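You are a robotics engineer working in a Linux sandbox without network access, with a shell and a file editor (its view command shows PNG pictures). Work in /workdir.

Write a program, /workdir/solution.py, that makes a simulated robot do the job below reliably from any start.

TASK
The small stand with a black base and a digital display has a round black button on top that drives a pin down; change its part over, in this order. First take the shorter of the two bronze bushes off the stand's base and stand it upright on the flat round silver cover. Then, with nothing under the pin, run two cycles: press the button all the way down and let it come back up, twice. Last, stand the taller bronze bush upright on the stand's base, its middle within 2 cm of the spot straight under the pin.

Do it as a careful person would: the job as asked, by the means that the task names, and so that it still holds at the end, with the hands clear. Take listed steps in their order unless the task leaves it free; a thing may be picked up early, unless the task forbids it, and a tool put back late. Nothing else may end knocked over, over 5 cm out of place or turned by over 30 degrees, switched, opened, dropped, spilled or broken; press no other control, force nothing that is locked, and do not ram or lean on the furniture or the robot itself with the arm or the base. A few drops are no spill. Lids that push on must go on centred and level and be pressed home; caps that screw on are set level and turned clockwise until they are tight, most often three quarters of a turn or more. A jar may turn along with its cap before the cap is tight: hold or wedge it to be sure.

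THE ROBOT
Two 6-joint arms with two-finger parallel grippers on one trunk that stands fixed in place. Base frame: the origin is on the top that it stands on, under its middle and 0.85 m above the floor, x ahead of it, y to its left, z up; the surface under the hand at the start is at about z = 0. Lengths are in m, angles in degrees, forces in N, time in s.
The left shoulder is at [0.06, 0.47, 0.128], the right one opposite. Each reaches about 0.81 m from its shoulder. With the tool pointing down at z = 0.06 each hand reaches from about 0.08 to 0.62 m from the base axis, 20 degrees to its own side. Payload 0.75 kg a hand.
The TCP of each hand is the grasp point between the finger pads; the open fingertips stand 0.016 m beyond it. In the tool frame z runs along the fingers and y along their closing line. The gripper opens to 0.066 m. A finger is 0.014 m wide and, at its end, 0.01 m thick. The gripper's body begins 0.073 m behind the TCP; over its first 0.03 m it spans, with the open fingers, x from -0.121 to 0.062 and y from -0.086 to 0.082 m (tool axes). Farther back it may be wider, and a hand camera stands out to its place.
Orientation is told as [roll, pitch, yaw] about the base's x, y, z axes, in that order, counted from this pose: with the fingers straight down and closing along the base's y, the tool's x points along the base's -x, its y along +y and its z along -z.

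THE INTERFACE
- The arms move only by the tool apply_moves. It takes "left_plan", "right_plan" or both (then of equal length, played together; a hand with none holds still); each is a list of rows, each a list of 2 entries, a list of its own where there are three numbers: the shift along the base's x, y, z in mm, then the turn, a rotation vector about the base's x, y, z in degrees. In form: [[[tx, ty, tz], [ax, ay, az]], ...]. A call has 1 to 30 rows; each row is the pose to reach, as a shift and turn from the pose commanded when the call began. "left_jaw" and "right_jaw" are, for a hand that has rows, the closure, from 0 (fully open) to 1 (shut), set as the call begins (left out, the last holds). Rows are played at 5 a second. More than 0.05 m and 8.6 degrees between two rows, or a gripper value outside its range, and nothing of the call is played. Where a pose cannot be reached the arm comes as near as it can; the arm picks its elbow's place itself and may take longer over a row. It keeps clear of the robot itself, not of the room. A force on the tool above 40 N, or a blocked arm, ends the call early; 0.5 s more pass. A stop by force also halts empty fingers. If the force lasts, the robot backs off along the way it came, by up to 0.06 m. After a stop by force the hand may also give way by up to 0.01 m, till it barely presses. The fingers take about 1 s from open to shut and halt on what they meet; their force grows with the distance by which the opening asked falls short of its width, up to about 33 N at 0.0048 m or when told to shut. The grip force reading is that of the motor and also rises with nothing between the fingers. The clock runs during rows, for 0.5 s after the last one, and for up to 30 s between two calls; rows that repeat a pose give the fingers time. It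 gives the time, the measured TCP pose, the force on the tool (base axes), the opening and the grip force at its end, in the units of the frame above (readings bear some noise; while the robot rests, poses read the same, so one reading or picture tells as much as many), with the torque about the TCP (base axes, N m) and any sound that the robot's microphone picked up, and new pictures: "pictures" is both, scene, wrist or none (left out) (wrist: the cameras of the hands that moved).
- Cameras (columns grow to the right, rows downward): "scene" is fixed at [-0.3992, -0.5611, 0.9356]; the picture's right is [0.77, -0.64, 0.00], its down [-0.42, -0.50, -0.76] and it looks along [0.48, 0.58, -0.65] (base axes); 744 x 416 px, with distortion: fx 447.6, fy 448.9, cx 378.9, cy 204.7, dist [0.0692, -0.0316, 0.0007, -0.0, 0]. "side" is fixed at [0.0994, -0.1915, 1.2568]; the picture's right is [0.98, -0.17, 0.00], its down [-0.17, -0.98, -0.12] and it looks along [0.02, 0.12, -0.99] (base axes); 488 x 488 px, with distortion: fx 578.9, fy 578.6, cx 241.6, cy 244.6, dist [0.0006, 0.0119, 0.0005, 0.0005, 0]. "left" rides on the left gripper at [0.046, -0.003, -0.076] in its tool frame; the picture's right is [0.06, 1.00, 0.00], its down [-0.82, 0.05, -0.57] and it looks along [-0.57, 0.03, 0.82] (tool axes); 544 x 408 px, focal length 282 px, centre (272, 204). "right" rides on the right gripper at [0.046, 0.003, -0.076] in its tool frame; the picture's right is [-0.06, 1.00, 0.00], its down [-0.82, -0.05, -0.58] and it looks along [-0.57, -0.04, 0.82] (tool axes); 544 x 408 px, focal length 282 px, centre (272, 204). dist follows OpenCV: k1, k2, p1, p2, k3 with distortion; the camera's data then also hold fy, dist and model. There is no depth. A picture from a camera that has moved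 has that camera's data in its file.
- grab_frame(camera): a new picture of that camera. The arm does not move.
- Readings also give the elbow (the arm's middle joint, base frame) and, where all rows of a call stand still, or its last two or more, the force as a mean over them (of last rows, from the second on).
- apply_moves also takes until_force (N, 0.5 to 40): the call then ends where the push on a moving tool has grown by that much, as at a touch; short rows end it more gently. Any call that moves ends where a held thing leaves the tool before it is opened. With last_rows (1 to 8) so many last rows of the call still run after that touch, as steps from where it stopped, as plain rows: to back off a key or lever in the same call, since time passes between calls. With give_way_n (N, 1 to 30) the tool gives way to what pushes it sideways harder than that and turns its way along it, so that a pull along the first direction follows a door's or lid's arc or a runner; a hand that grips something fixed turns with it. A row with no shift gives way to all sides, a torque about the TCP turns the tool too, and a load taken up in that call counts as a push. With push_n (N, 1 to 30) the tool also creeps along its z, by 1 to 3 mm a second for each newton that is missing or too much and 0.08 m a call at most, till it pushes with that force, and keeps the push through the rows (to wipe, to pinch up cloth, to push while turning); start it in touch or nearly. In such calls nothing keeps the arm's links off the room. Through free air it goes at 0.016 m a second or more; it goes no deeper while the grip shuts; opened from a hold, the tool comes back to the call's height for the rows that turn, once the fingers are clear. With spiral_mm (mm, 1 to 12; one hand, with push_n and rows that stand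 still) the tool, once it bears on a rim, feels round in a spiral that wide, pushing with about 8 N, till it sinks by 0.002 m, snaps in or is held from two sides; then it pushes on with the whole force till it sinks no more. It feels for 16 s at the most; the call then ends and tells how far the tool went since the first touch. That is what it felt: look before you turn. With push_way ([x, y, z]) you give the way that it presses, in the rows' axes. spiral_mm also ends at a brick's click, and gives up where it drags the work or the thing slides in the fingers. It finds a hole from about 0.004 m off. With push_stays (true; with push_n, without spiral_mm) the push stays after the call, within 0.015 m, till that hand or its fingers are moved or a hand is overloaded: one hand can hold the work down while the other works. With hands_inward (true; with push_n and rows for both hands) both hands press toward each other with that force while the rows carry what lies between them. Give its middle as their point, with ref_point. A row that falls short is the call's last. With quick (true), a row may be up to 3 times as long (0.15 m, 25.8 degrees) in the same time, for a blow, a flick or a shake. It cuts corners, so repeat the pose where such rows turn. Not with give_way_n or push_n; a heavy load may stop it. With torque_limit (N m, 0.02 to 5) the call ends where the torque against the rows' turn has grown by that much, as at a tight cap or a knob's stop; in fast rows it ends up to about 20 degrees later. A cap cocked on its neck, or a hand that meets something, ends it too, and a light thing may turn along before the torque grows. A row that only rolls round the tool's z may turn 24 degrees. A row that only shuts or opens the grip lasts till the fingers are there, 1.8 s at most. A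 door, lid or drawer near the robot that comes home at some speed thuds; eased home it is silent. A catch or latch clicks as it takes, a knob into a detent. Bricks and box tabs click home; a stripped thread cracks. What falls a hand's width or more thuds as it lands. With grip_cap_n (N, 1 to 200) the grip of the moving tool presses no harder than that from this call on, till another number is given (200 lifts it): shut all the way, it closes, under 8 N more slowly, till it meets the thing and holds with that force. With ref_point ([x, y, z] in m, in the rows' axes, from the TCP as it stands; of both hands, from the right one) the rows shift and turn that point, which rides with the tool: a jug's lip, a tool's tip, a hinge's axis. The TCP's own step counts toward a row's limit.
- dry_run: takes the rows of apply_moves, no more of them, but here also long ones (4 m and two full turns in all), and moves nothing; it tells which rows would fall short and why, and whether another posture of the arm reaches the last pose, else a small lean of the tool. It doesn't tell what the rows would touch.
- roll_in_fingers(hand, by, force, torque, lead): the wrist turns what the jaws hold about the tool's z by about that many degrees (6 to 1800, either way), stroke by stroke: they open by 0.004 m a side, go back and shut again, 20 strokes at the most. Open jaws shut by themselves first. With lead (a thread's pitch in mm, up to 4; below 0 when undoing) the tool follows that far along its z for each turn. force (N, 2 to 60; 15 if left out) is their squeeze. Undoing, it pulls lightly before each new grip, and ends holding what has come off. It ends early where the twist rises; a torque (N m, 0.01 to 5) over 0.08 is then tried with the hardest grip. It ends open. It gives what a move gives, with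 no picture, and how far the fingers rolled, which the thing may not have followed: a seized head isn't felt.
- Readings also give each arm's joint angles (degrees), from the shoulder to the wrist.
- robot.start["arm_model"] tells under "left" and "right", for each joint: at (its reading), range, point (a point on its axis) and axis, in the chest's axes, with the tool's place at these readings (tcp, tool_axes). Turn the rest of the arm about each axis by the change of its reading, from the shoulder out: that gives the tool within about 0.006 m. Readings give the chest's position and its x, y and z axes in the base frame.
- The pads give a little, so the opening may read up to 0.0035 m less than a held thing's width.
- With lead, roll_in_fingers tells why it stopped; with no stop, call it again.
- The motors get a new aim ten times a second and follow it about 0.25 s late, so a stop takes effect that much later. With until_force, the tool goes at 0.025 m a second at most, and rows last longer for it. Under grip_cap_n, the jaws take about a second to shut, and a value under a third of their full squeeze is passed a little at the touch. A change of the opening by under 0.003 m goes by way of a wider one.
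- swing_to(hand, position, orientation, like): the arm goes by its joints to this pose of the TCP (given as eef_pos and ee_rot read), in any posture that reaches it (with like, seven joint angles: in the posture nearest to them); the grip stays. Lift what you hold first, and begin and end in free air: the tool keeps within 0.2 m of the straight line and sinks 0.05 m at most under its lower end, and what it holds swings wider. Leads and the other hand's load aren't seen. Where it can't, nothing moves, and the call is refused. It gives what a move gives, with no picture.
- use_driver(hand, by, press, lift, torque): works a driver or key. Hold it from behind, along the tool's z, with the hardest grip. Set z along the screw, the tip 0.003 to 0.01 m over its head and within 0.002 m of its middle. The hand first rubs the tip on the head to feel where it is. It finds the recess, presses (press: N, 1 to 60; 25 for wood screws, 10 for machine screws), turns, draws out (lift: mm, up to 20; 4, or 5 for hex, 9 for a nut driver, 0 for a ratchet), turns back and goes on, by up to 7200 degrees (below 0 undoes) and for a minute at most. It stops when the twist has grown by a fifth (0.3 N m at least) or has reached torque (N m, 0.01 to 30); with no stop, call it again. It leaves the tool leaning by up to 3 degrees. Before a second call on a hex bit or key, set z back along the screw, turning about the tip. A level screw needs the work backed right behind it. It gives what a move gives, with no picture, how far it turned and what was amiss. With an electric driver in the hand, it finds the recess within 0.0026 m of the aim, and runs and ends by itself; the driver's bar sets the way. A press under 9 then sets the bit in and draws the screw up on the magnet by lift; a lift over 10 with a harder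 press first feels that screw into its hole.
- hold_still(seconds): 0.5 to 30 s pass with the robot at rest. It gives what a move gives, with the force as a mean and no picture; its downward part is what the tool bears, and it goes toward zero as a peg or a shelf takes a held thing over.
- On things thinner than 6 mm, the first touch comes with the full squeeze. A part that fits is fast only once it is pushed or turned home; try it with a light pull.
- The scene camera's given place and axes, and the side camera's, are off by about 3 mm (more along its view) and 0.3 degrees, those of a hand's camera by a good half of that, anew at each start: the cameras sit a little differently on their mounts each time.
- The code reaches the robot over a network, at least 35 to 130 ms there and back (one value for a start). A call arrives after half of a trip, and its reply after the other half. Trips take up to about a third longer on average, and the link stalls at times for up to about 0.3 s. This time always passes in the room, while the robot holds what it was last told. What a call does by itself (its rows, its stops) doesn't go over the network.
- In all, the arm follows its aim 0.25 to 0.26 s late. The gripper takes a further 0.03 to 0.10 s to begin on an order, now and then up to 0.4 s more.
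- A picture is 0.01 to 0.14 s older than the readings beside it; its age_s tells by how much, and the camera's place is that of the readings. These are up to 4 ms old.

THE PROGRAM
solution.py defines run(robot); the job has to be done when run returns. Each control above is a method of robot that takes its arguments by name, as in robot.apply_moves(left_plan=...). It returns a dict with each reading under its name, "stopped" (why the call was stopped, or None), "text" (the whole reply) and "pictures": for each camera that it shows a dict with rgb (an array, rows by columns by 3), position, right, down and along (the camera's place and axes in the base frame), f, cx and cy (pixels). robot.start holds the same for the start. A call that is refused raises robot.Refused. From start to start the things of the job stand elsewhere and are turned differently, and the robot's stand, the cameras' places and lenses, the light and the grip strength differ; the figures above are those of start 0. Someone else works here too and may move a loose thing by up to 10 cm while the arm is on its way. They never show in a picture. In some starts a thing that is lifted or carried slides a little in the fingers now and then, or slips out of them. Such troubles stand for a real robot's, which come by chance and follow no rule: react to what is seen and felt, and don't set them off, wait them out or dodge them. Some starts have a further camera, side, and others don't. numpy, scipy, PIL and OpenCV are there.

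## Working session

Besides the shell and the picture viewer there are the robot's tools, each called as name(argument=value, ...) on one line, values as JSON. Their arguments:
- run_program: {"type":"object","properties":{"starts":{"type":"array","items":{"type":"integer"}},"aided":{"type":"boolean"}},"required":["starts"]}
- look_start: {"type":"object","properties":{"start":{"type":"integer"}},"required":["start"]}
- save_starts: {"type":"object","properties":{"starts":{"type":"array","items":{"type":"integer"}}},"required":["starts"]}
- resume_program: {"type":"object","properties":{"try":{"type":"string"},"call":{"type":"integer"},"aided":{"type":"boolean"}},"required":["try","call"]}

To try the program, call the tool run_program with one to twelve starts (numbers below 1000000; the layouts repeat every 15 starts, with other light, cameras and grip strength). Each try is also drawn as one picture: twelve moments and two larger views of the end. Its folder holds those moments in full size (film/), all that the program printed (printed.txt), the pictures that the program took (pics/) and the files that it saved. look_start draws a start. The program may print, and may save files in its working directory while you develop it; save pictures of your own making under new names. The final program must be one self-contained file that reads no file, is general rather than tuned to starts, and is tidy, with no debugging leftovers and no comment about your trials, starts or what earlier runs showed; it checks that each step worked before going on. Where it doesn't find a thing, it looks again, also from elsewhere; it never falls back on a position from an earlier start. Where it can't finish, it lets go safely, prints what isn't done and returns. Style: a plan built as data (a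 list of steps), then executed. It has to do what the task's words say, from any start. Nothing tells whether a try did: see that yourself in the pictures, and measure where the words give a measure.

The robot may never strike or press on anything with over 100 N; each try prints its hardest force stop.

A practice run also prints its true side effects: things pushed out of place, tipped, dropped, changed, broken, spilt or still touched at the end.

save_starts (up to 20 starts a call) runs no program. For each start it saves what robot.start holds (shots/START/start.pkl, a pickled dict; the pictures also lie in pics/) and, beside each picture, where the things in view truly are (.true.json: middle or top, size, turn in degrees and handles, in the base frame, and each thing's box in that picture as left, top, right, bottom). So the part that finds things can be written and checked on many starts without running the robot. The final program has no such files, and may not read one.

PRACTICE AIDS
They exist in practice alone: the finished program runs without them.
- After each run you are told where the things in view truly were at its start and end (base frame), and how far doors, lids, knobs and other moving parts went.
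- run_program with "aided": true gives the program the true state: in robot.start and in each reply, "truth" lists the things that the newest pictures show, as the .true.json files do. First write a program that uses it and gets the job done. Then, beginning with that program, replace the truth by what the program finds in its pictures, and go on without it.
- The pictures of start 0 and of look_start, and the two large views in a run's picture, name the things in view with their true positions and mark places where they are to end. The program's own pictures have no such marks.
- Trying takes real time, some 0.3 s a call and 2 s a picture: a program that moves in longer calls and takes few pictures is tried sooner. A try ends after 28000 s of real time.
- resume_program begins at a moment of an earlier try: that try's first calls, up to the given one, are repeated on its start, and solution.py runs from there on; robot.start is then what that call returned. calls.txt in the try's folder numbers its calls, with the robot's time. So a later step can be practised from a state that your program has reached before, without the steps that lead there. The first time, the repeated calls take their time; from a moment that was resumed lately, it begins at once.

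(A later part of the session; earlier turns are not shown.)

```bash
cd /workdir; cat src/d_planner.py src/e_job.py
```

```text
# ------------------------------------------------------------------ planning

# The first lean passes under the stand's head, yet keeps the hand's camera off the bench.
LEANS = (63, 55, 45, 30, 10, -35)
PRESS_LEAN = 50
GRIP_HEIGHT = {"short": 0.021, "tall": 0.031}    # of the TCP over the bush's foot
FINGERTIP = np.array([0.006, 0, 0.016])          # the edge of the shut fingers that presses
OPEN, LIFT = 0.066, 0.009


def open_lane(way):
    """The way in with open fingers: a far look, a near look, there."""
    along = np.r_[hand_pose(way)[:3, 2], 0, 0]
    return [shifted(way - 0.115 * along, lean=-10 * (way[4] > 40)), way - 0.06 * along, way]


def loaded_lane(way):
    """The way in with a bush: a far look, a near look, just above."""
    share = np.sin(np.radians(way[4])) / np.sin(np.radians(LEANS[0]))
    return [shifted(way, 0.11 * share, 0.11 - 0.078 * abs(share)),
            shifted(way, 0.055 * share, 0.055 - 0.038 * abs(share)), shifted(way, 0, LIFT)]


def press_lane(stand, heading):
    """The way in to the button: a look, behind and above, just above, pressed home."""
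    way = np.r_[stand[:2, 3], BUTTON_TOP, heading, PRESS_LEAN]
    way[:3] -= hand_pose(way)[:3, :3] @ FINGERTIP
    return [shifted(way, 0.11, -0.055), shifted(way, 0.06, 0.02), shifted(way, 0, 0.02),
            shifted(way, 0, -STROKE)]


def planned_hold(name, lean):
    """The pose in the tool frame of a bush that is upright at this lean."""
    height = max(GRIP_HEIGHT[name], 0.011 + FINGERTIP[2] * np.cos(np.radians(lean)))
    return np.linalg.inv(hand_pose([0, 0, height - BUSH_HEIGHT[name] / 2, 0, lean]))


def holding_way(frame, hold, heading, lean):
    """The waypoint at which a bush, so held, has its middle at that of the frame."""
    way = np.r_[frame[:3, 3], heading, lean]
    way[:3] -= hand_pose(way)[:3, :3] @ hold[:3, 3]
    return way


def grasp_ways(frame, hold, lean):
    """The ways to hold a bush in this pose so that it is upright once the hand has this lean."""
    if tilt(frame) < 45:
        return [holding_way(frame, hold, heading, lean) for heading in range(-180, 180, 10)]
    axis = np.degrees(np.arctan2(frame[1, 2], frame[0, 2]))
    return [holding_way(frame, hold, wrap(axis + end), lean - np.copysign(90, lean)) for end in (0, 180)]


def load_spheres(name, hold):
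    """Spheres along the rims of a held bush."""
    ring = (BUSH_RADIUS - 0.004) * turn(2, np.arange(0, 360, 45))[..., 0]
    rims = np.vstack([ring + [0, 0, end * (BUSH_HEIGHT[name] / 2 - 0.007)] for end in (-1, 1)])
    return np.c_[carry(hold, rims), np.full(len(rims), 0.003)]


def clearance(arm, ways, solids, load=None):
    """The least share of its margin that a path leaves to any solid or joint limit, up to 1."""
    joints = arm.solve(densify(ways))
    least = min(arm.ease(joints), 1.0)
    if least > 0:
        centres, radii = arm.spheres(joints, OPEN if load is None else 2 * BUSH_RADIUS, load)
        least = min(least, *((s.distance(centres) - radii).min() / s.margin for s in solids))
    return least


def routes(arm, start, end, solids, load=None):
    """Passable routes between two waypoints: roomy and direct ones first, then tight ones."""
    wanted = 0.9 * min(clearance(arm, [way], solids, load) for way in (start, end))
    random, tight = np.random.default_rng(0), []
    for boldness in np.linspace(0, 1, 240):
        change = wrap(end[3] - start[3])
        if abs(change) > 90 and random.random() < min(boldness * 4, 0.5):
            change -= np.copysign(360, change)
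        goal = np.r_[end[:3], start[3] + change, end[4]]
        shares = np.sort(random.random(2))[:, None] * [1, 1, 1, 1, 1]
        strays = random.normal(size=(2, 5)) * [0.1, 0.1, 0.16, 50, 25 * (load is None)] * boldness ** 0.5
        strays[:, 2] = np.abs(strays[:, 2])
        ways = [*(start + shares * (goal - start) + strays), goal]
        room = clearance(arm, [start, *ways], solids, load)
        if room >= max(wanted, 0.05):
            yield ways
        elif room >= 0.5:
            tight.append((room, ways))
    yield from (ways for _, ways in sorted(tight, key=lambda entry: -entry[0]))


Grip = namedtuple("Grip", "arm lean")
Site = namedtuple("Site", "merit room way")
Leg = namedtuple("Leg", "merit grip pick put target")


class Planner:
    """Chooses the arm, the lean and the headings with which to move one bush."""

    def __init__(self, name, solids, failures):
        self.name, self.solids, self.failures, self.known = name, solids, failures, {}

    def room(self, arm, way, hold):
        room = clearance(arm, open_lane(way), self.solids)
        return room if room <= 0 else min(
            room, clearance(arm, loaded_lane(way), self.solids, load_spheres(self.name, hold)))

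    def sites(self, grip, frame):
        """The ways in which a grip can take or leave the bush at a pose, best first."""
        key = (id(grip.arm), grip.lean, frame.tobytes())
            hold, found = planned_hold(self.name, grip.lean), []
            for way in grasp_ways(frame, hold, grip.lean):
                room = self.room(grip.arm, way, hold)
                if room > 0:
                    failed = sum(np.all(np.abs(way - other) < [0.02, 0.02, 0.02, 15, 5]) for other in self.failures)
                    ease = min(grip.arm.ease(grip.arm.solve([way])), 2)
                    found.append(Site(room + 0.05 * ease - abs(way[3]) / 600 - 0.25 * failed, room, way))
            self.known[key] = sorted(found, key=lambda site: -site.merit)

    def roomy(self, grip, frame, need):
        return [site for site in self.sites(grip, frame) if site.room >= need]

    def direct(self, grips, start, targets, need):
        """Legs from the start to one of the targets, best first; with no start the bush is held."""
        legs = []
        for grip in grips:
            picks = [Site(1, 1, None)] if start is None else self.roomy(grip, start, need)[:3]
            for index, target in enumerate(targets if picks else []):
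                puts = self.roomy(grip, target, need)[:3]
                cost = 0.15 * (index > 0) + 0.1 * grip.arm.parked + 0.1 * (grip.arm.bend > 0) + 0.1 * (grip.lean < 20)
                legs += [Leg(min(pick.merit, put.merit) + 0.1 * (pick.merit + put.merit) - cost,
                             grip, pick.way, put.way, target) for pick in picks for put in puts]
                if puts and puts[0].room > 0.8:
                    break
            if any(leg.merit > 0.95 for leg in legs):
                break
        return sorted(legs, key=lambda leg: -leg.merit)

    def legs(self, grips, start, targets, onward_grips, stopovers):
        """Legs toward the targets: direct ones, else to a stopover from which another grip goes on."""
        for need in (0.5, 0.3):
            yield from self.direct(grips, start, targets, need)[:6]
            onward = [grip for grip in onward_grips if any(self.roomy(grip, target, need) for target in targets)]
            for stopover in stopovers:
                if not targets or any(self.roomy(grip, stopover, 0.8) for grip in onward):
                    yield from self.direct(grips, start, [stopover], need)[:2]


# ----------------------------------------------------------------------- job

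# How far from the middle of its goal a bush may stand: just after it is set down, and at the end.
TOLERANCE = {"cover": (0.04, 0.05), "stand": (0.012, 0.02)}
WORDS = {"stand": "stand", "cover": "cover", "short": "shorter bush", "tall": "taller bush"}
Load = namedtuple("Load", "name grip hold")


class Job:
    """The robot at work: looking, moving bushes and pressing the button."""

    def __init__(self, robot):
        self.robot, self.world = robot, World()
        self.arms = [Arm(robot, side) for side in ("right", "left")]
        self.cameras = {name: None for name in ("scene", "side") if name in robot.start["pictures"]}
        self.arm = None          # the one that is out of its rest
        self.load = None         # the bush that it holds
        self.aim = None          # the grasp or release under way
        self.failures = []       # those that went wrong
        self.goals = {}          # where the bushes taken up so far belong
        self.placed = set()      # those that the hand's camera saw standing there
        self.display = None      # how the display reads with the button up
        self.presses = 0         # those that reached the button's stop

    # looking

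    def picture(self, camera):
        return self.robot.grab_frame(camera=camera)["pictures"][camera]

    def fixed_view(self, camera):
        first = self.cameras[camera] is None
        if first:
            self.cameras[camera] = Estimate(FIXED_CAMERA_DOUBT)
        view = View(self.picture(camera), self.cameras[camera])
        for arm in self.arms:
            view.blot_out(*arm.spheres(arm.joints(), arm.read("opening")))
        if self.load:
            view.blot_out((self.arm.pose() @ self.load.hold)[None, :3, 3], [0.035])
        if first:
            mast = fit(view, MAST, pose(), EXACT, 1, count=300, blur=4)
            if mast.score > 0.45 and mast.seen > 0.5 and np.linalg.norm(mast.step) < 2.5:
                view.learn(mast)
        return view

    def hand_view(self):
        self.arm.drift()
        return View(self.picture(self.arm.side), self.arm.offsets, self.arm)

    def lookouts(self):
        """Views from elsewhere: the fixed ones with the arms out of the way, then the hands' own."""
        self.park()
        yield [self.fixed_view(camera) for camera in self.cameras]
        for posture, arm in itertools.product(Arm.LOOKOUTS, self.arms):
            self.unpark(arm, 1)
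            arm.swing(posture[None])
            view = self.hand_view()
            mast = fit(view, MAST, pose(), EXACT, 1)
            if mast.score > 0.6 and mast.seen > 0.5:
                view.learn(mast)
            yield [view]

    def survey(self, *needed):
        """Bring the places of all things up to date, and make sure of the needed ones."""
        world, elsewhere = self.world, self.lookouts()
        names = [name for name in SHAPES if not (self.load and name == self.load.name)]
        views = [self.fixed_view(camera) for camera in self.cameras]
        while views:
            for name in names:
                if name == "stand" or "stand" in world.places:
                    world.locate(name, views)
            if "stand" in world.places and not world.neighbours:
                world.note_neighbours(views)
            names = [name for name in names if name in world.lost]
            views = next(elsewhere, None) if world.lost & set(needed) and not self.load else None
        if world.lost & set(needed):
            raise Trouble("cannot see the " + " or the ".join(WORDS[name] for name in needed if name in world.lost))

    def measure_load(self, view):
        """See how the bush lies in the fingers; returns how far it has slid since the last look."""
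        name, _, hold = self.load
        found = fit(view, SHAPES[name], self.arm.pose() @ hold, [0.003, 0.003, 0.007, 3, 3, 0], count=600, blur=10)
        if found.score < 0.4:
            return 0.0
        place = (np.linalg.inv(self.arm.pose()) @ found.frame)[:3, 3]
        self.load = self.load._replace(hold=pose(place, hold[:3, :3]))
        return np.linalg.norm(place - hold[:3, 3])

    def sight(self, view, name, shift):
        """Fit a thing near where it was, with ever more doubt until it shows clearly."""
        held = [SHAPES[self.load.name][0].solid.moved(self.arm.pose() @ self.load.hold)] if self.load else []
        place, blockers = self.world.places[name], self.world.solids([name]) + held
        doubt, sightings = level_doubt(shift, 8 * (tilt(place) > 45)), []
        for boldness in (1, 1.7, 2.8):
            sightings.append(fit(view, SHAPES[name], place, boldness * doubt, boldness, blockers, 1500, 10))
            if sightings[-1].score > 0.78 or (name == "stand" and sightings[-1].seen < 0.3):
                break
        if name != "stand" and max(sighting.score for sighting in sightings) < 0.6:
            sightings += self.world.search(name, view, blockers)
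        return max(enumerate(sightings), key=lambda e: e[1].score * (e[1].seen > 0.25) - 0.04 * min(e[0], 3))[1]

    def look(self, *names, arrived=False):
        """Measure the hand, its load and the named things by the hand's camera; returns the view.

        When the hand has just arrived, the stand, wherever it shows, tells most about it.
        """
        view = self.hand_view()
        if self.load:
            self.measure_load(view)
        if arrived or "stand" in names:
            stand = self.sight(view, "stand", 0)
            if stand.score > 0.65 and stand.seen > 0.4:
                view.learn(stand)
            elif arrived and "stand" in names:
                raise Trouble("the stand is not where it was")
        for name in names:
            if name not in (None, "stand"):
                found = self.sight(view, name, 0.008 if arrived else 0.004)
                if found.score < 0.5 or found.seen <= 0.25:
                    self.world.lost.add(name)
                    raise Trouble(f"the {WORDS[name]} is not where it was")
                view.learn(found)
                self.world.places[name] = found.frame
        return view

    # getting about

    def obstacles(self, *without):
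        feet = [post(*arm.shoulder[:2], height, radius) for arm in self.arms
                for height, radius in (((0, 0.02), 0.11), ((0, 0.075), 0.065))]
        return [BENCH, *feet, *self.world.neighbours, *self.world.solids(without)]

    def load_spheres(self):
        return load_spheres(self.load.name, self.load.hold) if self.load else None

    def travel(self, *lane):
        """Go to the first waypoint of a lane, if the robot can follow all of it; else return False."""
        arm = self.arm
        for ways in itertools.islice(routes(arm, arm.way(), lane[0], self.obstacles(), self.load_spheres()), 4):
            turns = ways[-1] - lane[0]
            if arm.may_go(ways + [way + turns for way in lane[1:]]):
                arm.go(*ways)
                return True
        return False

    def park(self):
        """Take the working arm back to its rest, high over its own side of the bench."""
        arm = self.arm
        if arm:
            if not self.travel(waypoint(arm.forward(arm.hub())[2])):
                raise Trouble(f"the {arm.side} arm finds no way back")
            arm.swing(Arm.REST)
            arm.parked, self.arm = True, None

    def unpark(self, planned, bend):
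        arm = next(arm for arm in self.arms if arm.side == planned.side)
        if arm is not self.arm or arm.bend != bend:
            self.park()
            self.arm, arm.parked = arm, False
            arm.swing(Arm.REST)
            if bend < 0:
                arm.swing(Arm.READY)

    def open(self):
        if self.arm.read("opening") < OPEN - 0.004:
            self.arm.grip(0)

    def recover(self):
        """After trouble: note a bush that has slipped out, and draw the hand into free air."""
        arm = self.arm
        if self.aim is not None:
            self.failures.append(self.aim)
        self.aim = None
        if not arm:
            return
        arm.send([[[0, 0, 0], [0, 0, 0]]])
        if self.load and not arm.holds():
            self.world.places[self.load.name] = self.world.rested(self.load.name, arm.pose()[:3, 3])
            self.world.lost.add(self.load.name)
            self.load = None
        if not self.load:
            self.open()
        start, solids, load = arm.way(), self.obstacles(), self.load_spheres()
        ends = [shifted(start, back, up) for back in (0.06, 0.09, 0.03, 0) for up in (0.04, 0.02, 0.07, 0.005)]
        rooms = [sum(clearance(arm, [start + share * (end - start), end], solids, load) for share in (0.2, 0.5, 1))
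                 for end in ends]
        if clearance(arm, [start], solids, load) < 0.8:
            arm.go(ends[int(np.argmax(rooms))], step=0.01)

    # moving a bush

    def targets(self, name, goal):
        """Poses in which a bush would stand on its goal, the middle first."""
        if goal is None or goal in self.world.lost:
            return []
        offsets = [np.zeros(3), *(0.025 * turn(2, np.arange(0, 360, 60))[..., 0] if goal == "cover" else [])]
        return [self.world.rested(name, self.world.places[goal][:3, 3] + offset) for offset in offsets]

    def stopovers(self, name, origin, targets):
        """Poses on the open bench where a bush may wait for a new grip, the nearest first."""
        stand = self.world.places["stand"]
        grid = np.mgrid[0.04:stand[0, 3] - 0.09:0.04, -0.32:0.33:0.04, 0.03:0.04].reshape(3, -1).T
        free = np.min([solid.distance(grid) for solid in self.obstacles(name)[1:]], 0) > 0.045
        frames = [self.world.rested(name, point) for point in grid[free] if self.world.support(point) == 0]
        return sorted(frames, key=lambda frame: sum(apart(frame, end) for end in [origin, *targets[:1]]))[:24]

    def legs(self, name, goal):
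        """Ways to bring a bush to its goal, or nearer to it."""
        arms = [arm.imagined(bend) for bend in (-1, 1) for arm in sorted(self.arms, key=lambda arm: arm.parked)]
        grips = [Grip(arm, lean) for lean in LEANS for arm in arms]
        start, targets = None if self.load else self.world.places[name], self.targets(name, goal)
        stopovers = self.stopovers(name, self.arm.pose() if self.load else start, targets)
        planner = Planner(name, self.obstacles(name), self.failures)
        return planner.legs([self.load.grip] if self.load else grips, start, targets, grips, stopovers)

    def fetch(self, name, goal):
        """Go to a bush with a grip that will serve to bring it on, and pick it up."""
        for leg in itertools.islice(self.legs(name, goal), 12):
            arm, hold = leg.grip.arm, planned_hold(name, leg.grip.lean)
            onward = routes(arm, loaded_lane(leg.pick)[0], loaded_lane(leg.put)[0],
                            self.obstacles(name), load_spheres(name, hold))
            if next(onward, None):
                self.unpark(arm, arm.bend)
                self.open()
                if self.travel(*open_lane(leg.pick)):
                    return self.pick(name, Grip(self.arm, leg.grip.lean), leg.pick)
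        raise Trouble(f"there is no way to take the {WORDS[name]}")

    def pick(self, name, grip, way):
        arm, world, hold = self.arm, self.world, planned_hold(name, grip.lean)

        def aim():
            ways = grasp_ways(world.places[name], hold, grip.lean)
            self.aim = min(ways, key=lambda other: abs(wrap(other[3] - way[3])))
            if abs(self.aim[4] - way[4]) > 1 or np.linalg.norm(self.aim[:3] - way[:3]) > 0.035:
                raise Trouble(f"the {WORDS[name]} lies otherwise than planned")
            return self.aim

        self.look(name, arrived=True)
        if Planner(name, self.obstacles(name), []).room(arm, aim(), hold) < 0.2:
            raise Trouble(f"there is no room to take the {WORDS[name]} this way")
        for stage in (1, 2):
            arm.reach(open_lane(aim())[stage])
            self.look(name)
        if np.linalg.norm(aim()[:3] - arm.pose()[:3, 3]) > 0.0035:
            arm.reach(self.aim)
        self.placed.discard(name)
        for regrips_left in (2, 1, 0):
            arm.grip(1)
            if not arm.holds():
                raise Trouble(f"the fingers did not close on the {WORDS[name]}")
            self.load, place = Load(name, grip, hold), world.places.pop(name)
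            arm.go(shifted(self.aim, 0, LIFT + 0.002), step=0.004)
            if self.measure_load(self.hand_view()) < 0.007 or not regrips_left:
                break
            print(f"the {WORDS[name]} slid in the fingers; gripping it anew")
            self.set_down(place, *self.aim[3:])
            self.look(name)
            arm.reach(aim())
        arm.go(*loaded_lane(self.aim)[1::-1], step=0.012)
        self.aim = None

    def set_down(self, target, heading, lean):
        """Lower the held bush from just above its target until it stands, and let go."""
        name, _, hold = self.load
        if abs(self.arm.lower(holding_way(target, hold, heading, lean), 0.0035)) > 0.014:
            raise Trouble(f"the {WORDS[name]} did not come to rest where it should")
        self.world.places[name] = target
        self.load = None
        self.arm.grip(0)

    def deliver(self, goal):
        """Carry the held bush to its goal, or to a stopover, and stand it there."""
        name, grip, hold = self.load
        for leg in itertools.islice(self.legs(name, goal), 12):
            if self.travel(*loaded_lane(holding_way(leg.target, hold, *leg.put[3:]))):
                final = any(np.allclose(leg.target, target) for target in self.targets(name, goal))
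                return self.put(goal if final else None, leg.target, leg.put)
        raise Trouble(f"there is no way to set the {WORDS[name]} down")

    def put(self, goal, target, way):
        arm, world, name = self.arm, self.world, self.load.name
        self.aim, planned = way, world.places.get(goal)
        for stage in (1, 2):
            self.look(goal, arrived=stage == 1)
            if goal and apart(world.places[goal], planned) > 0.03:
                raise Trouble(f"the {goal} has moved")
            spot = world.rested(name, target[:3, 3] + (world.places[goal] - planned)[:3, 3]) if goal else target
            arm.go(loaded_lane(holding_way(spot, self.load.hold, *way[3:]))[stage], step=0.008)
        self.look()
        self.set_down(spot, *way[3:])
        arm.go(*open_lane(np.r_[arm.way()[:3], way[3:]])[1::-1], step=0.012)
        self.aim = None
        self.look(name, goal, arrived=True)
        if goal:
            if not self.stands_on(name, goal, TOLERANCE[goal][0]):
                raise Trouble(f"the {WORDS[name]} does not stand where it should")
            self.placed.add(name)

    def stands_on(self, name, goal, tolerance):
        place = self.world.places[name]
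        return tilt(place) < 10 and apart(place, self.world.places[goal]) <= tolerance

    def move(self, name, goal):
        """One stage of standing a bush on its goal; returns whether it now stands there."""
        self.goals[name] = goal
        if self.load:
            self.survey()
            self.deliver(goal)
        else:
            self.survey(*SHAPES if not self.world.places else (name, goal))
            self.fetch(name, goal)
        return name in self.placed

    def in_order(self):
        """Whether the bushes placed so far are still there; if not, work on the first that isn't."""
        if not self.load:
            self.survey(*SHAPES)
            self.placed = {name for name in self.placed
                           if self.stands_on(name, self.goals[name], TOLERANCE[self.goals[name]][1])}
        astray = [self.load.name] if self.load else [name for name in self.goals if name not in self.placed]
        if astray:
            self.move(astray[0], self.goals[astray[0]])
        return not astray

    # pressing the button

    def read_display(self):
        """The display's face, as the hand's camera sees it from in front of the stand."""
        view = self.look("stand", arrived=True)
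        grid = np.mgrid[0:1, -0.85:0.85:48j, -0.75:0.75:16j].reshape(3, -1).T * DISPLAY.half
        face = view.sample(view.pixels(carry(self.world.places["stand"] @ DISPLAY.frame, grid))[None], LIGHT)
        return cv2.GaussianBlur(face.reshape(48, 16), (0, 0), 0.8).ravel()

    def face_button(self):
        """Bring a hand in front of the button; returns its heading."""
        stand, solids, options = self.world.places["stand"], self.obstacles("pin", "button"), []
        for arm, heading in itertools.product([arm.imagined(-1) for arm in self.arms], range(-40, 41, 10)):
            room = clearance(arm, press_lane(stand, heading), solids)
            if room > 0.3:
                options.append((room - abs(heading) / 200 - 0.3 * arm.parked, arm, heading))
        for _, arm, heading in sorted(options, key=lambda option: -option[0])[:6]:
            self.unpark(arm, -1)
            self.open()
            if self.travel(*press_lane(stand, heading)):
                return heading
        raise Trouble("there is no way to the button")

    def press(self, lane):
        """From in front of the button, press it down to its stop and come back."""
        arm, (away, behind, above, pressed) = self.arm, lane
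        arm.grip(1)
        arm.go(behind)
        arm.reach(above)
        try:
            stop = arm.lower(pressed, 0.006)
            if abs(stop) > 0.009:
                raise Trouble(f"the finger came to rest {stop:+.3f} m from the button's stop")
            self.presses += 1
        finally:
            arm.go(above, step=0.012)
            arm.go(behind, away)
        self.open()

    def cycle(self, number):
        """With nothing under the pin, press the button and see that it comes back up."""
        if not self.in_order():
            return False
        stand = self.world.places["stand"]
        for name in BUSH_HEIGHT:
            if apart(self.world.places[name], stand) < 0.055:
                raise Trouble(f"the {WORDS[name]} is under the pin")
        lane = press_lane(stand, self.face_button())
        if self.presses < number:
            self.display = self.read_display()
            self.press(lane)
        for _ in range(3):
            if np.corrcoef(self.display, self.read_display())[0, 1] > 0.75:
                return True
            self.robot.hold_still(seconds=1.5)
        raise Trouble("the display does not show that the button came back up")

    # ending

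    def finish(self):
        """With the hands clear, see that both bushes stand where they belong."""
        if len(self.placed) == len(self.goals):
            self.park()
        return self.in_order() and not self.arm

    def let_go(self):
        """Stand a held bush on the bench and take the arm away."""
        if self.load:
            self.deliver(None)
        self.park()
        return True

    def attempt(self, action, *arguments, troubles=6):
        """Repeat an action until it tells that it is done, recovering from trouble on the way."""
        for _ in range(4 * troubles):
            try:
                if action(self, *arguments):
                    return True
            except (Trouble, self.robot.Refused) as trouble:
                print("Trouble:", trouble)
                troubles -= 1
                try:
                    self.recover()
                except (Trouble, self.robot.Refused) as trouble:
                    print("Trouble:", trouble)
                if not troubles:
                    break
        return False


Step = namedtuple("Step", "words action arguments")
PLAN = [
    Step("stand the shorter bush on the cover", Job.move, ("short", "cover")),
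    Step("run the first cycle", Job.cycle, (1,)),
    Step("run the second cycle", Job.cycle, (2,)),
    Step("stand the taller bush under the pin", Job.move, ("tall", "stand")),
    Step("clear the hands and check both bushes", Job.finish, ()),
]


def run(robot):
    job = Job(robot)
    for index, step in enumerate(PLAN):
        if not job.attempt(step.action, *step.arguments):
            job.attempt(Job.let_go, troubles=3)
            print("Not done:", "; ".join(step.words for step in PLAN[index:]))
            return
        print("Done:", step.words)
```

```bash
cd /workdir; for f in dev/z_log.py dev/sum.py dev/ov.py dev/vis.py dev/replay.py dev/t_cover.py dev/t_survey.py dev/t_sim.py; do echo "#### $f"; cat $f; done; ls runs
```

```text
#### dev/z_log.py


# ---- development logging (not part of the final program)
import pickle as _pk, time as _tm, traceback as _tb
np.set_printoptions(suppress=True, linewidth=200, precision=3)
_L, _T, _S = [], open("log.txt", "w"), dict(pic=None, truth={}, job=None, n=0)
def _w(*a): print(*a, file=_T, flush=True)
def _step(E): return np.r_[E[:3, 3] * 1000, Rotation.from_matrix(E[:3, :3]).as_rotvec(degrees=True)].round(1)
def _see(r):
    for t in r.get("truth", []) or []:
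        n = t["name"]
        if n == "bronze bush": _S["truth"]["tall" if max(t["size"]) > .045 else "short"] = np.array(t["centre"])
        if n == "bearing cover": _S["truth"]["cover"] = np.r_[t["centre"][:2], 0]
        if n == "gauge table": _S["truth"]["stand"] = np.r_[t["top"][:2], 0]
def _picture(self, camera):
    r = self.robot.grab_frame(camera=camera); _see(r); _S["n"] += 1
    _S["pic"] = r["pictures"][camera]
    _L.append(dict(n=_S["n"], cam=camera, pic=_S["pic"], truth=dict(_S["truth"]), places=dict(self.world.places), fits=[],
                   reads=[{k: v for k, v in a.reading.items() if k not in ("pictures", "text", "truth", "arm_model")} for a in self.arms],
                   errors=[a.error for a in self.arms], load=self.load and (self.load.name, self.load.hold)))
    _w("pic", _S["n"], camera, "t=%.1f" % r.get("time_s", -1))
    return _S["pic"]
Job.picture = _picture
_fit = fit
def fit(view, parts, frame, doubt, hand_doubt=np.zeros(6), blockers=(), count=1500, blur=8):
    f = _fit(view, parts, frame, doubt, hand_doubt, blockers, count, blur)
    name = next((k for k, v in SHAPES.items() if v is parts), parts[0].name)
    tr = _S["truth"].get(name)
    if view.carrier or f.score > .3:
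        _w("   fit %-6s %s sc %.2f seen %.2f" % (name, "W" if view.carrier else "F", f.score, f.seen), "at", f.frame[:3, 3], "d", ((f.frame - frame)[:3, 3] * 1000).round(1),
           "tilt %.0f" % tilt(f.frame), *(("corr", _step(f.correction)) if np.any(hand_doubt) else ()), *(("ERR", ((f.frame[:3, 3] - tr) * 1000).round(1)) if tr is not None else ()))
    _L[-1]["fits"].append(dict(name=name, frame0=frame, doubt=doubt, hand_doubt=hand_doubt, blockers=[tuple(b) for b in blockers], count=count, blur=blur, view=view.frame, mount=view.mount,
                               carrier=view.carrier and view.carrier.side, fit=tuple(f)))
    return f
def _wrap(cls, name, before=None, after=None):
    old = getattr(cls, name)
    def new(self, *a, **k):
        if before: _w(before(self, *a, **k))
        r = old(self, *a, **k)
        if after: _w(after(self, r, *a, **k))
        return r
    setattr(cls, name, new)
_wrap(Arm, "go", after=lambda s, r, *a, **k: " go %s %s miss %s F %s t=%.1f" % (s.side[0], a[-1], (r * 1000).round(1), s.read("ft_force"), s.reading["time_s"]))
_wrap(Arm, "swing", after=lambda s, r, *a: " swing %s %s" % (s.side[0], s.joints()))
_wrap(Arm, "grip", after=lambda s, r, *a: " grip %s %s -> %s" % (s.side[0], a[0], s.read("opening")))
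_wrap(Arm, "lower", after=lambda s, r, *a: " lower -> %.1f" % (r * 1000))
_wrap(Arm, "may_go", after=lambda s, r, *a: " may_go %s" % r)
_wrap(Job, "look", before=lambda s, *a, **k: "LOOK %s %s" % (a, k), after=lambda s, r, *a, **k: "   error %s" % _step(s.arm.error))
_wrap(Job, "survey", before=lambda s, *a: "SURVEY", after=lambda s, r, *a: "   places %s lost %s" % ({k: v[:3, 3] for k, v in s.world.places.items()}, s.world.lost))
_wrap(Job, "pick", before=lambda s, n, g, w: "PICK %s %s %s" % (n, g.arm.side, w))
_wrap(Job, "put", before=lambda s, g, t, w: "PUT %s %s" % (g, w))
_wrap(Job, "press", before=lambda s, l: "PRESS %s" % l[-1])
_wrap(Job, "recover", before=lambda s: "RECOVER " + _tb.format_exc().strip().splitlines()[-1])
_wrap(Job, "measure_load", after=lambda s, r, v: "   hold %s slid %.1f tilt %.1f" % ((s.load.hold[:3, 3] * 1000).round(1), r * 1000, tilt(s.arm.pose() @ s.load.hold)))
_wrap(Job, "read_display", after=lambda s, r: "   display %.2f" % (np.corrcoef(r, s.display)[0, 1] if s.display is not None else 9))
_run = run
def run(robot):
    _see(robot.start)
    try: _run(robot)
    finally: _pk.dump(dict(log=_L, start={k: v for k, v in robot.start.items() if k != "pictures"}), open("log.pkl", "wb"))
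#### dev/sum.py
# compact summary of run logs: sum.py prefix
import sys,glob,re
for d in sorted(glob.glob('runs/'+sys.argv[1]+'*')):
    out=[]; cur=None
    try: lines=open(d+'/log.txt').read().splitlines()
    except: continue
    best={}
    def flush():
        global best
        if best: out.append('['+cur+':'+' '.join('%s%.2f%s'%(k[:2],v[0],v[1]) for k,v in best.items())+']')
        best={}
    for l in lines:
        t=l.split()
        if t[0]=='pic': flush(); cur=t[1]
        elif t[0]=='fit' and t[2]=='W':
            sc=float(t[4]); m=re.search(r'ERR \[(.*)\]',l); e=''
            if m and t[1]!='stand' and len(sys.argv)>2: e='(%s)'%','.join('%.0f'%float(x) for x in m.group(1).split())
            if float(t[6])>.2 and (t[1] not in best or sc>best[t[1]][0]): best[t[1]]=(sc,e)
        elif t[0] in('PICK','PUT','PRESS','RECOVER'): flush(); out.append('\n  '+(l[:90] if t[0]=='RECOVER' else ' '.join(t[:3] if t[0]=='PICK' else t[:2] if t[0]=='PUT' else t[:1])+' h%s l%s'%tuple(l.strip('] ').split()[-2:])))
        elif t[0] in('lower','display'): flush(); out.append(t[0][:4]+t[-1])
        elif t[0]=='hold' and float(t[-3])>3: flush(); out.append('SLID'+t[-3])
        elif t[0]=='may_go' and t[1]=='False': flush(); out.append('NOGO')
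    flush(); print(d[5:],' '.join(out).replace('0.','.'))
#### dev/ov.py
# usage: ov.py run cols scale n n n ...   overlays of logged fits
exec(open('dev/vis.py').read())
def entries(run):
    D=pickle.load(open(glob.glob(f'runs/{run}*/log.pkl')[0],'rb')); return D['start'],{e['n']:e for e in D['log']}
def arms_of(st,e):
    A=arms_for(st,st)
    for a,r in zip(A,e['reads']): a.reading=r; a.bend=int(np.sign(a.joints()[4]))
    return A
def view_of(st,e,f=None):
    A=arms_of(st,e); car={a.side:a for a in A}.get(e['cam']); est=car.offsets if car else Estimate(FIXED_CAMERA_DOUBT)
    if f and 'value' in f: est.value,est.root=f['value'],f['root']
    return View(e['pic'],est,car)
if __name__=='__main__' and sys.argv[0].endswith('ov.py'):
    st,L=entries(sys.argv[1]); ims=[]; k=float(sys.argv[3])
    for n in map(int,sys.argv[4:]):
        e=L[n]; im=canvas(e['pic'],view_of(st,e),k); best={}
        for f in e['fits']:
            key=(f['name'],f['doubt'][2]>0 and f['doubt'][3]>0)
            if f['name'] in SHAPES and (key not in best or f['fit'][0]>best[key]['fit'][0]): best[key]=f
        txt=str(n)
        for f in best.values():
            v=view_of(st,e,f); v.learn(Sighting(*f['fit'])); draw(im,v,f['name'],f['fit'][2],[Solid(*b) for b in f['blockers']],dict(stand=(0,0,255),cover=(255,0,255)).get(f['name'],(0,255,0)),k); txt+=' %s %.2f'%(f['name'],f['fit'][0])
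        if e['cam'] in('left','right'): im=np.ascontiguousarray(im[::-1,::-1])
        cv2.putText(im,txt,(4,16),0,.55,(0,255,255),2); ims.append(im)
    sheet(ims,int(sys.argv[2]))
#### dev/vis.py
import sys,pickle,types,time,glob,os; sys.path.insert(0,'dev')
exec(''.join(open(f'src/{f}.py').read() for f in('a_geometry','b_arm','c_vision','c_world','d_planner','e_job')))
from geo import load
np.set_printoptions(suppress=True,linewidth=200,precision=3)
_st=load(0)[0]
def arms_for(read,st=None):
    rb=types.SimpleNamespace(start=st or _st); A=[Arm(rb,x) for x in('right','left')]
    for a in A: a.reading=read
    return A
def draw(im,view,name,frame,blockers=[],col=(0,0,255),k=1):
    cam=view.frame; pts,out,tone,w,_=view.outline(SHAPES[name],frame,blockers,cam,5)
    if len(pts):
        px=view.pixels(carry(frame,pts),cam)
        for p,s in zip(px,view.shows(px)):
            if s: cv2.circle(im,(int((p[0]+.5)*k*16-8),int((p[1]+.5)*k*16-8)),16,col,-1,cv2.LINE_AA,4)
def canvas(pic,view,k=1):
    im=pic['rgb'][...,::-1].copy(); c,_=cv2.findContours(1-view.free,cv2.RETR_LIST,cv2.CHAIN_APPROX_NONE); cv2.drawContours(im,c,-1,(255,255,0),1)
    return cv2.resize(im,None,fx=k,fy=k,interpolation=cv2.INTER_LINEAR)
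def sheet(ims,cols,out='/tmp/m.png',sc=1):
    h=max(i.shape[0] for i in ims); w=max(i.shape[1] for i in ims)
    ims=[cv2.copyMakeBorder(i,0,h-i.shape[0],0,w-i.shape[1],0) for i in ims]
    while len(ims)%cols: ims.append(ims[0]*0)
    im=np.vstack([np.hstack(ims[i:i+cols]) for i in range(0,len(ims),cols)])
    cv2.imwrite(out,cv2.resize(im,None,fx=sc,fy=sc,interpolation=cv2.INTER_AREA))
def step_of(E): return np.r_[E[:3,3]*1000,Rotation.from_matrix(E[:3,:3]).as_rotvec(degrees=True)]
#### dev/replay.py
# replay the hand-camera looks of a logged run through the present code (positions are reset to the logged fixed-camera ones + truth)
exec(open('dev/ov.py').read())
def replay(run,verbose=True):
    st,L=entries(run); st=dict(st,pictures={}); j=Job(types.SimpleNamespace(start=st)); out=[]; W=j.world
    looks={}; cur=None
    for l in open(glob.glob(f'runs/{run}*/log.txt')[0]):
        if l.startswith('LOOK'): cur=l
        elif l.startswith('pic') and cur: looks[int(l.split()[1])]=cur; cur=None
    S=None; last={}
    for n,l in looks.items():
        e=L[n]; names=eval(l[5:l.index(')')+1]); arrived='True' in l
        for a,r in zip(j.arms,e['reads']): a.reading=r; a.bend=int(np.sign(a.joints()[4]))
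        j.arm={a.side:a for a in j.arms}[e['cam']]; j.picture=lambda c:e['pic']; W.lost=set()
        S=e['places']['stand']; d=S[:3,3]-e['truth']['stand']
        old=dict(W.places); W.places={'stand':S}
        for k in e['places']:
            if k!='stand': W.places[k]=old[k] if k in old and not arrived else (pose(e['truth'][k]+d) if apart(pose(e['truth'][k]),e['places'][k])<.035 else e['places'][k])
        j.load=e['load'] and Load(e['load'][0],None,e['load'][1])
        got=[]; s0=Job.sight
        def sight(view,name,shift):
            r=s0(j,view,name,shift)
            if r.seen>.25: got.append('%s%.2f/%.1f'%(name[:2],r.score,r.seen)+('' if name=='stand' else '(%s)'%','.join('%.0f'%x for x in ((r.frame[:3,3]-e['truth'][name]-d)*1000)[:2])))
            return r
        j.sight=sight
        try: j.look(*names,arrived=arrived)
        except Trouble as t: got.append('TROUBLE')
        if j.load: got.append('held(%s)'%','.join('%.0f'%x for x in ((j.arm.pose()@j.load.hold)[:3,3]-e['truth'][j.load.name]-d)*1000))
        out.append('%d%s:%s'%(n,e['cam'][0],' '.join(got)))
    print(run,' | '.join(out).replace('0.','.'),'\n   offsets',[a.offsets.value.round(1) for a in j.arms],flush=True)
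if sys.argv[0].endswith('replay.py'):
    for run in sys.argv[1:]: replay(run)
#### dev/t_cover.py
exec(open('dev/ov.py').read())
import itertools
def cases(run):
    st,L=entries(run); st=dict(st,pictures={}); out=[]
    j=Job(types.SimpleNamespace(start=st)); W=j.world
    for n,e in L.items():
        names=[f['name'] for f in e['fits']]
        if e['cam'] in('left','right') and (n==3 or 'cover' in names):
            for a,r in zip(j.arms,e['reads']): a.reading=r; a.bend=int(np.sign(a.joints()[4]))
            j.arm={a.side:a for a in j.arms}[e['cam']]; j.picture=lambda c:e['pic']; W.lost=set()
            W.places={k:pose(e['truth'][k]) for k in e['places']}; j.load=e['load'] and Load(e['load'][0],None,e['load'][1])
            if n==3: j.look('stand',arrived=True)
            else: yield j,n,e
mode=sys.argv[1]; old=tones
def tones(rgb):
    T=old(rgb)
    if mode[0]=='g': T[SILVER]*=float(mode[1:])
    if mode[0]=='c':
        f=cv2.GaussianBlur(rgb.astype(np.float32),(0,0),1.2); l=np.log(f+8); d=l[...,0]+l[...,2]-2*l[...,1]; light=f.mean(2)
        pale=(light>=np.percentile(light[light<245],75))&(light<245); d-=np.median(d[pale])
        T[SILVER]=np.clip(d,-.12,.12)*ramp(light,40,80)/float(mode[1:])
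    return T
rng=np.random.default_rng(0); T=[];F=[];S=[]
for run in ['011_start4','012_start0','012_start1','012_start2','012_start6','012_start9','012_start12']:
    for j,n,e in cases(run):
        if run=='012_start2' and 23<n<32: continue
        v=j.hand_view(); C=j.world.places['cover']; held=[SHAPES['short'][0].solid.moved(j.arm.pose()@j.load.hold)] if j.load else []; B=j.world.solids(['cover'])+held
        r=fit(v,SHAPES['cover'],C,level_doubt(.006),1,B,800,10); T.append('%.2f'%r.score)
        if j.load:
          for i in range(2):
            a=rng.uniform(0,6.28); D=pose(C[:3,3]+rng.uniform(.05,.1)*np.r_[np.cos(a),np.sin(a),0])
            r=fit(v,SHAPES['cover'],D,level_doubt(.012),1.7,B,800,10); F.append(r.score*(r.seen>.25)*(apart(r.frame,C)>.02))
            j.world.places['cover']=D; r=j.world.search('cover',v,B)[0]; j.world.places['cover']=C
            S.append('ok' if apart(r.frame,C)<.015 else '%.2f'%(r.score*(r.seen>.25)))
print(mode,'true',' '.join(T).replace('0.','.'),'\n  false',np.sort(F)[-8:].round(2),'\n  search',' '.join(S).replace('0.','.'))
#### dev/t_survey.py
exec(open('dev/vis.py').read())
cams=sys.argv[1].split(','); ring=[.325,.225,.325,.325,.425,.325,.425,.475,.425,.225,.375,.325,.425,.325,.225]
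for s in eval(sys.argv[2]):
    st,T=load(s); st['pictures']={c:st['pictures'][c] for c in cams}; t=time.time()
    rb=types.SimpleNamespace(start=st,grab_frame=lambda camera:st); j=Job(rb); j.survey(); t1=time.time()-t; P=dict(j.world.places); L=set(j.world.lost); j.survey(); t2=time.time()-t-t1
    tr=dict(stand=T['gauge table']['top'],cover=T['bearing cover']['centre'],short=T['short']['centre'],tall=T['tall']['centre'])
    n=j.world.neighbours[0]
    print('%2d'%s,*['%s %3.0f %3.0f |'%(k[:2],*((P[k][:2,3]-tr[k][:2])*1000)) if k in P else k+' LOST |' for k in tr],'yaw %.1f'%step_of(P['stand'])[5],'edge %3.0f'%((n.frame[1,3]-n.half[1]-(ring[s%15]-.238-.036))*1000),j.world.lost-L or '',[k for k in P if apart(P[k],j.world.places[k])>.001] or '','%.1f %.1f'%(t1,t2))
#### dev/t_sim.py
# offline kinematic run of the whole plan with true places
exec(open('dev/vis.py').read())
ring=[.325,.225,.325,.325,.425,.325,.425,.475,.425,.225,.375,.325,.425,.325,.225]
class Refused(Exception): pass
def setread(a,q,opening=None):
    r=dict(a.reading); P=a.forward(q)[2]
    r[a.side+'_joint angles']=np.insert(q*a.mirror,2,0); r[a.side+'_eef_pos']=P[:3,3]
    r[a.side+'_ee_rot']=Rotation.from_matrix(P[:3,:3]@a.FINGERS_DOWN).as_euler('xyz',degrees=True)
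    if opening is not None: r[a.side+'_opening']=opening
    r['stopped']=None; a.reading=r
LOG=[]
def send(a,rows,**o):
    op=None
    if a.side+'_jaw' in o: op=OPEN if o[a.side+'_jaw']==0 else .039
    setread(a,a.aimed,op)
Arm.send=send
def swing(a,ps):
    q=ps[0]*a.mirror*1.; setread(a,q); a.bend=int(np.sign(q[4])); a.aimed=q; LOG.append('swing %s%+d'%(a.side[0],a.bend))
Arm.swing=swing
Arm.lower=lambda a,way,f:(a.go(way),0)[1]
Job.survey=lambda j,*n:None
Job.look=lambda j,*a,**k:None
Job.measure_load=lambda j,v:0
Job.picture=lambda j,c:None
Job.read_display=lambda j:np.arange(5.)
Job.hand_view=lambda j:None
def wrapf(name,f):
    old=getattr(Job,name)
    def g(j,*a): LOG.append(f(j,*a)); return old(j,*a)
    setattr(Job,name,g)
wrapf('pick',lambda j,n,g,w:'PICK %s %s lean%d h%d r%.2f'%(n,g.arm.side[0],w[4],w[3],Planner(n,j.obstacles(n),[]).room(g.arm,w,planned_hold(n,g.lean))))
wrapf('put',lambda j,g,t,w:'PUT %s %s h%d r%.2f'%(g,t[:2,3].round(2) if g!='stand' else '',w[3],Planner(j.load.name,j.obstacles(),[]).room(j.arm,w,j.load.hold)))
wrapf('press',lambda j,l:'PRESS %s h%d'%(j.arm.side[0],l[0][3]))
def make(s,move=None):
    st,T=load(s)
    rb=types.SimpleNamespace(start=st,Refused=Refused,dry_run=lambda **k:{'text':''},hold_still=lambda **k:0)
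    j=Job(rb); W=j.world; W.lost=set()
    W.places['stand']=pose([*T['gauge table']['top'][:2],0]); W.places['cover']=pose([*T['bearing cover']['centre'][:2],0])
    for n in('short','tall'): W.places[n]=pose(T[n]['centre'])
    x,y=W.places['stand'][:2,3]; edge=max(ring[s%15]-.238-.036,y+.078)
    W.neighbours=[box((x - 0.15, 1), (edge, 1), (0, 0.078)), box((x + 0.12, 1), (edge, 1), (0, 0.11)),box((x - 0.09, 1), (edge + 0.125, 1), (0, 0.21)),box((x - 0.15, 1), (-1, y - 0.2), (0, 0.062))]
    return j
def play(j):
    LOG.clear(); t=time.process_time(); ok=True
    for step in PLAN:
        if not j.attempt(step.action,*step.arguments,troubles=2): ok=False; break
    return ok,time.process_time()-t
if __name__=='__main__' and len(sys.argv)>1:
  for s in eval(sys.argv[1]):
    ok,t=play(make(s)); print(s,ok,'%.1fs'%t,' | '.join(LOG),flush=True)
003_start0
004_start0
005_start12
005_start4
005_start8
006_start1
007_start1
008_start6
009_start1
010_start2
010_start4
010_start5
010_start7
011_start4
012_start0
012_start1
012_start12
012_start2
012_start6
012_start9
```

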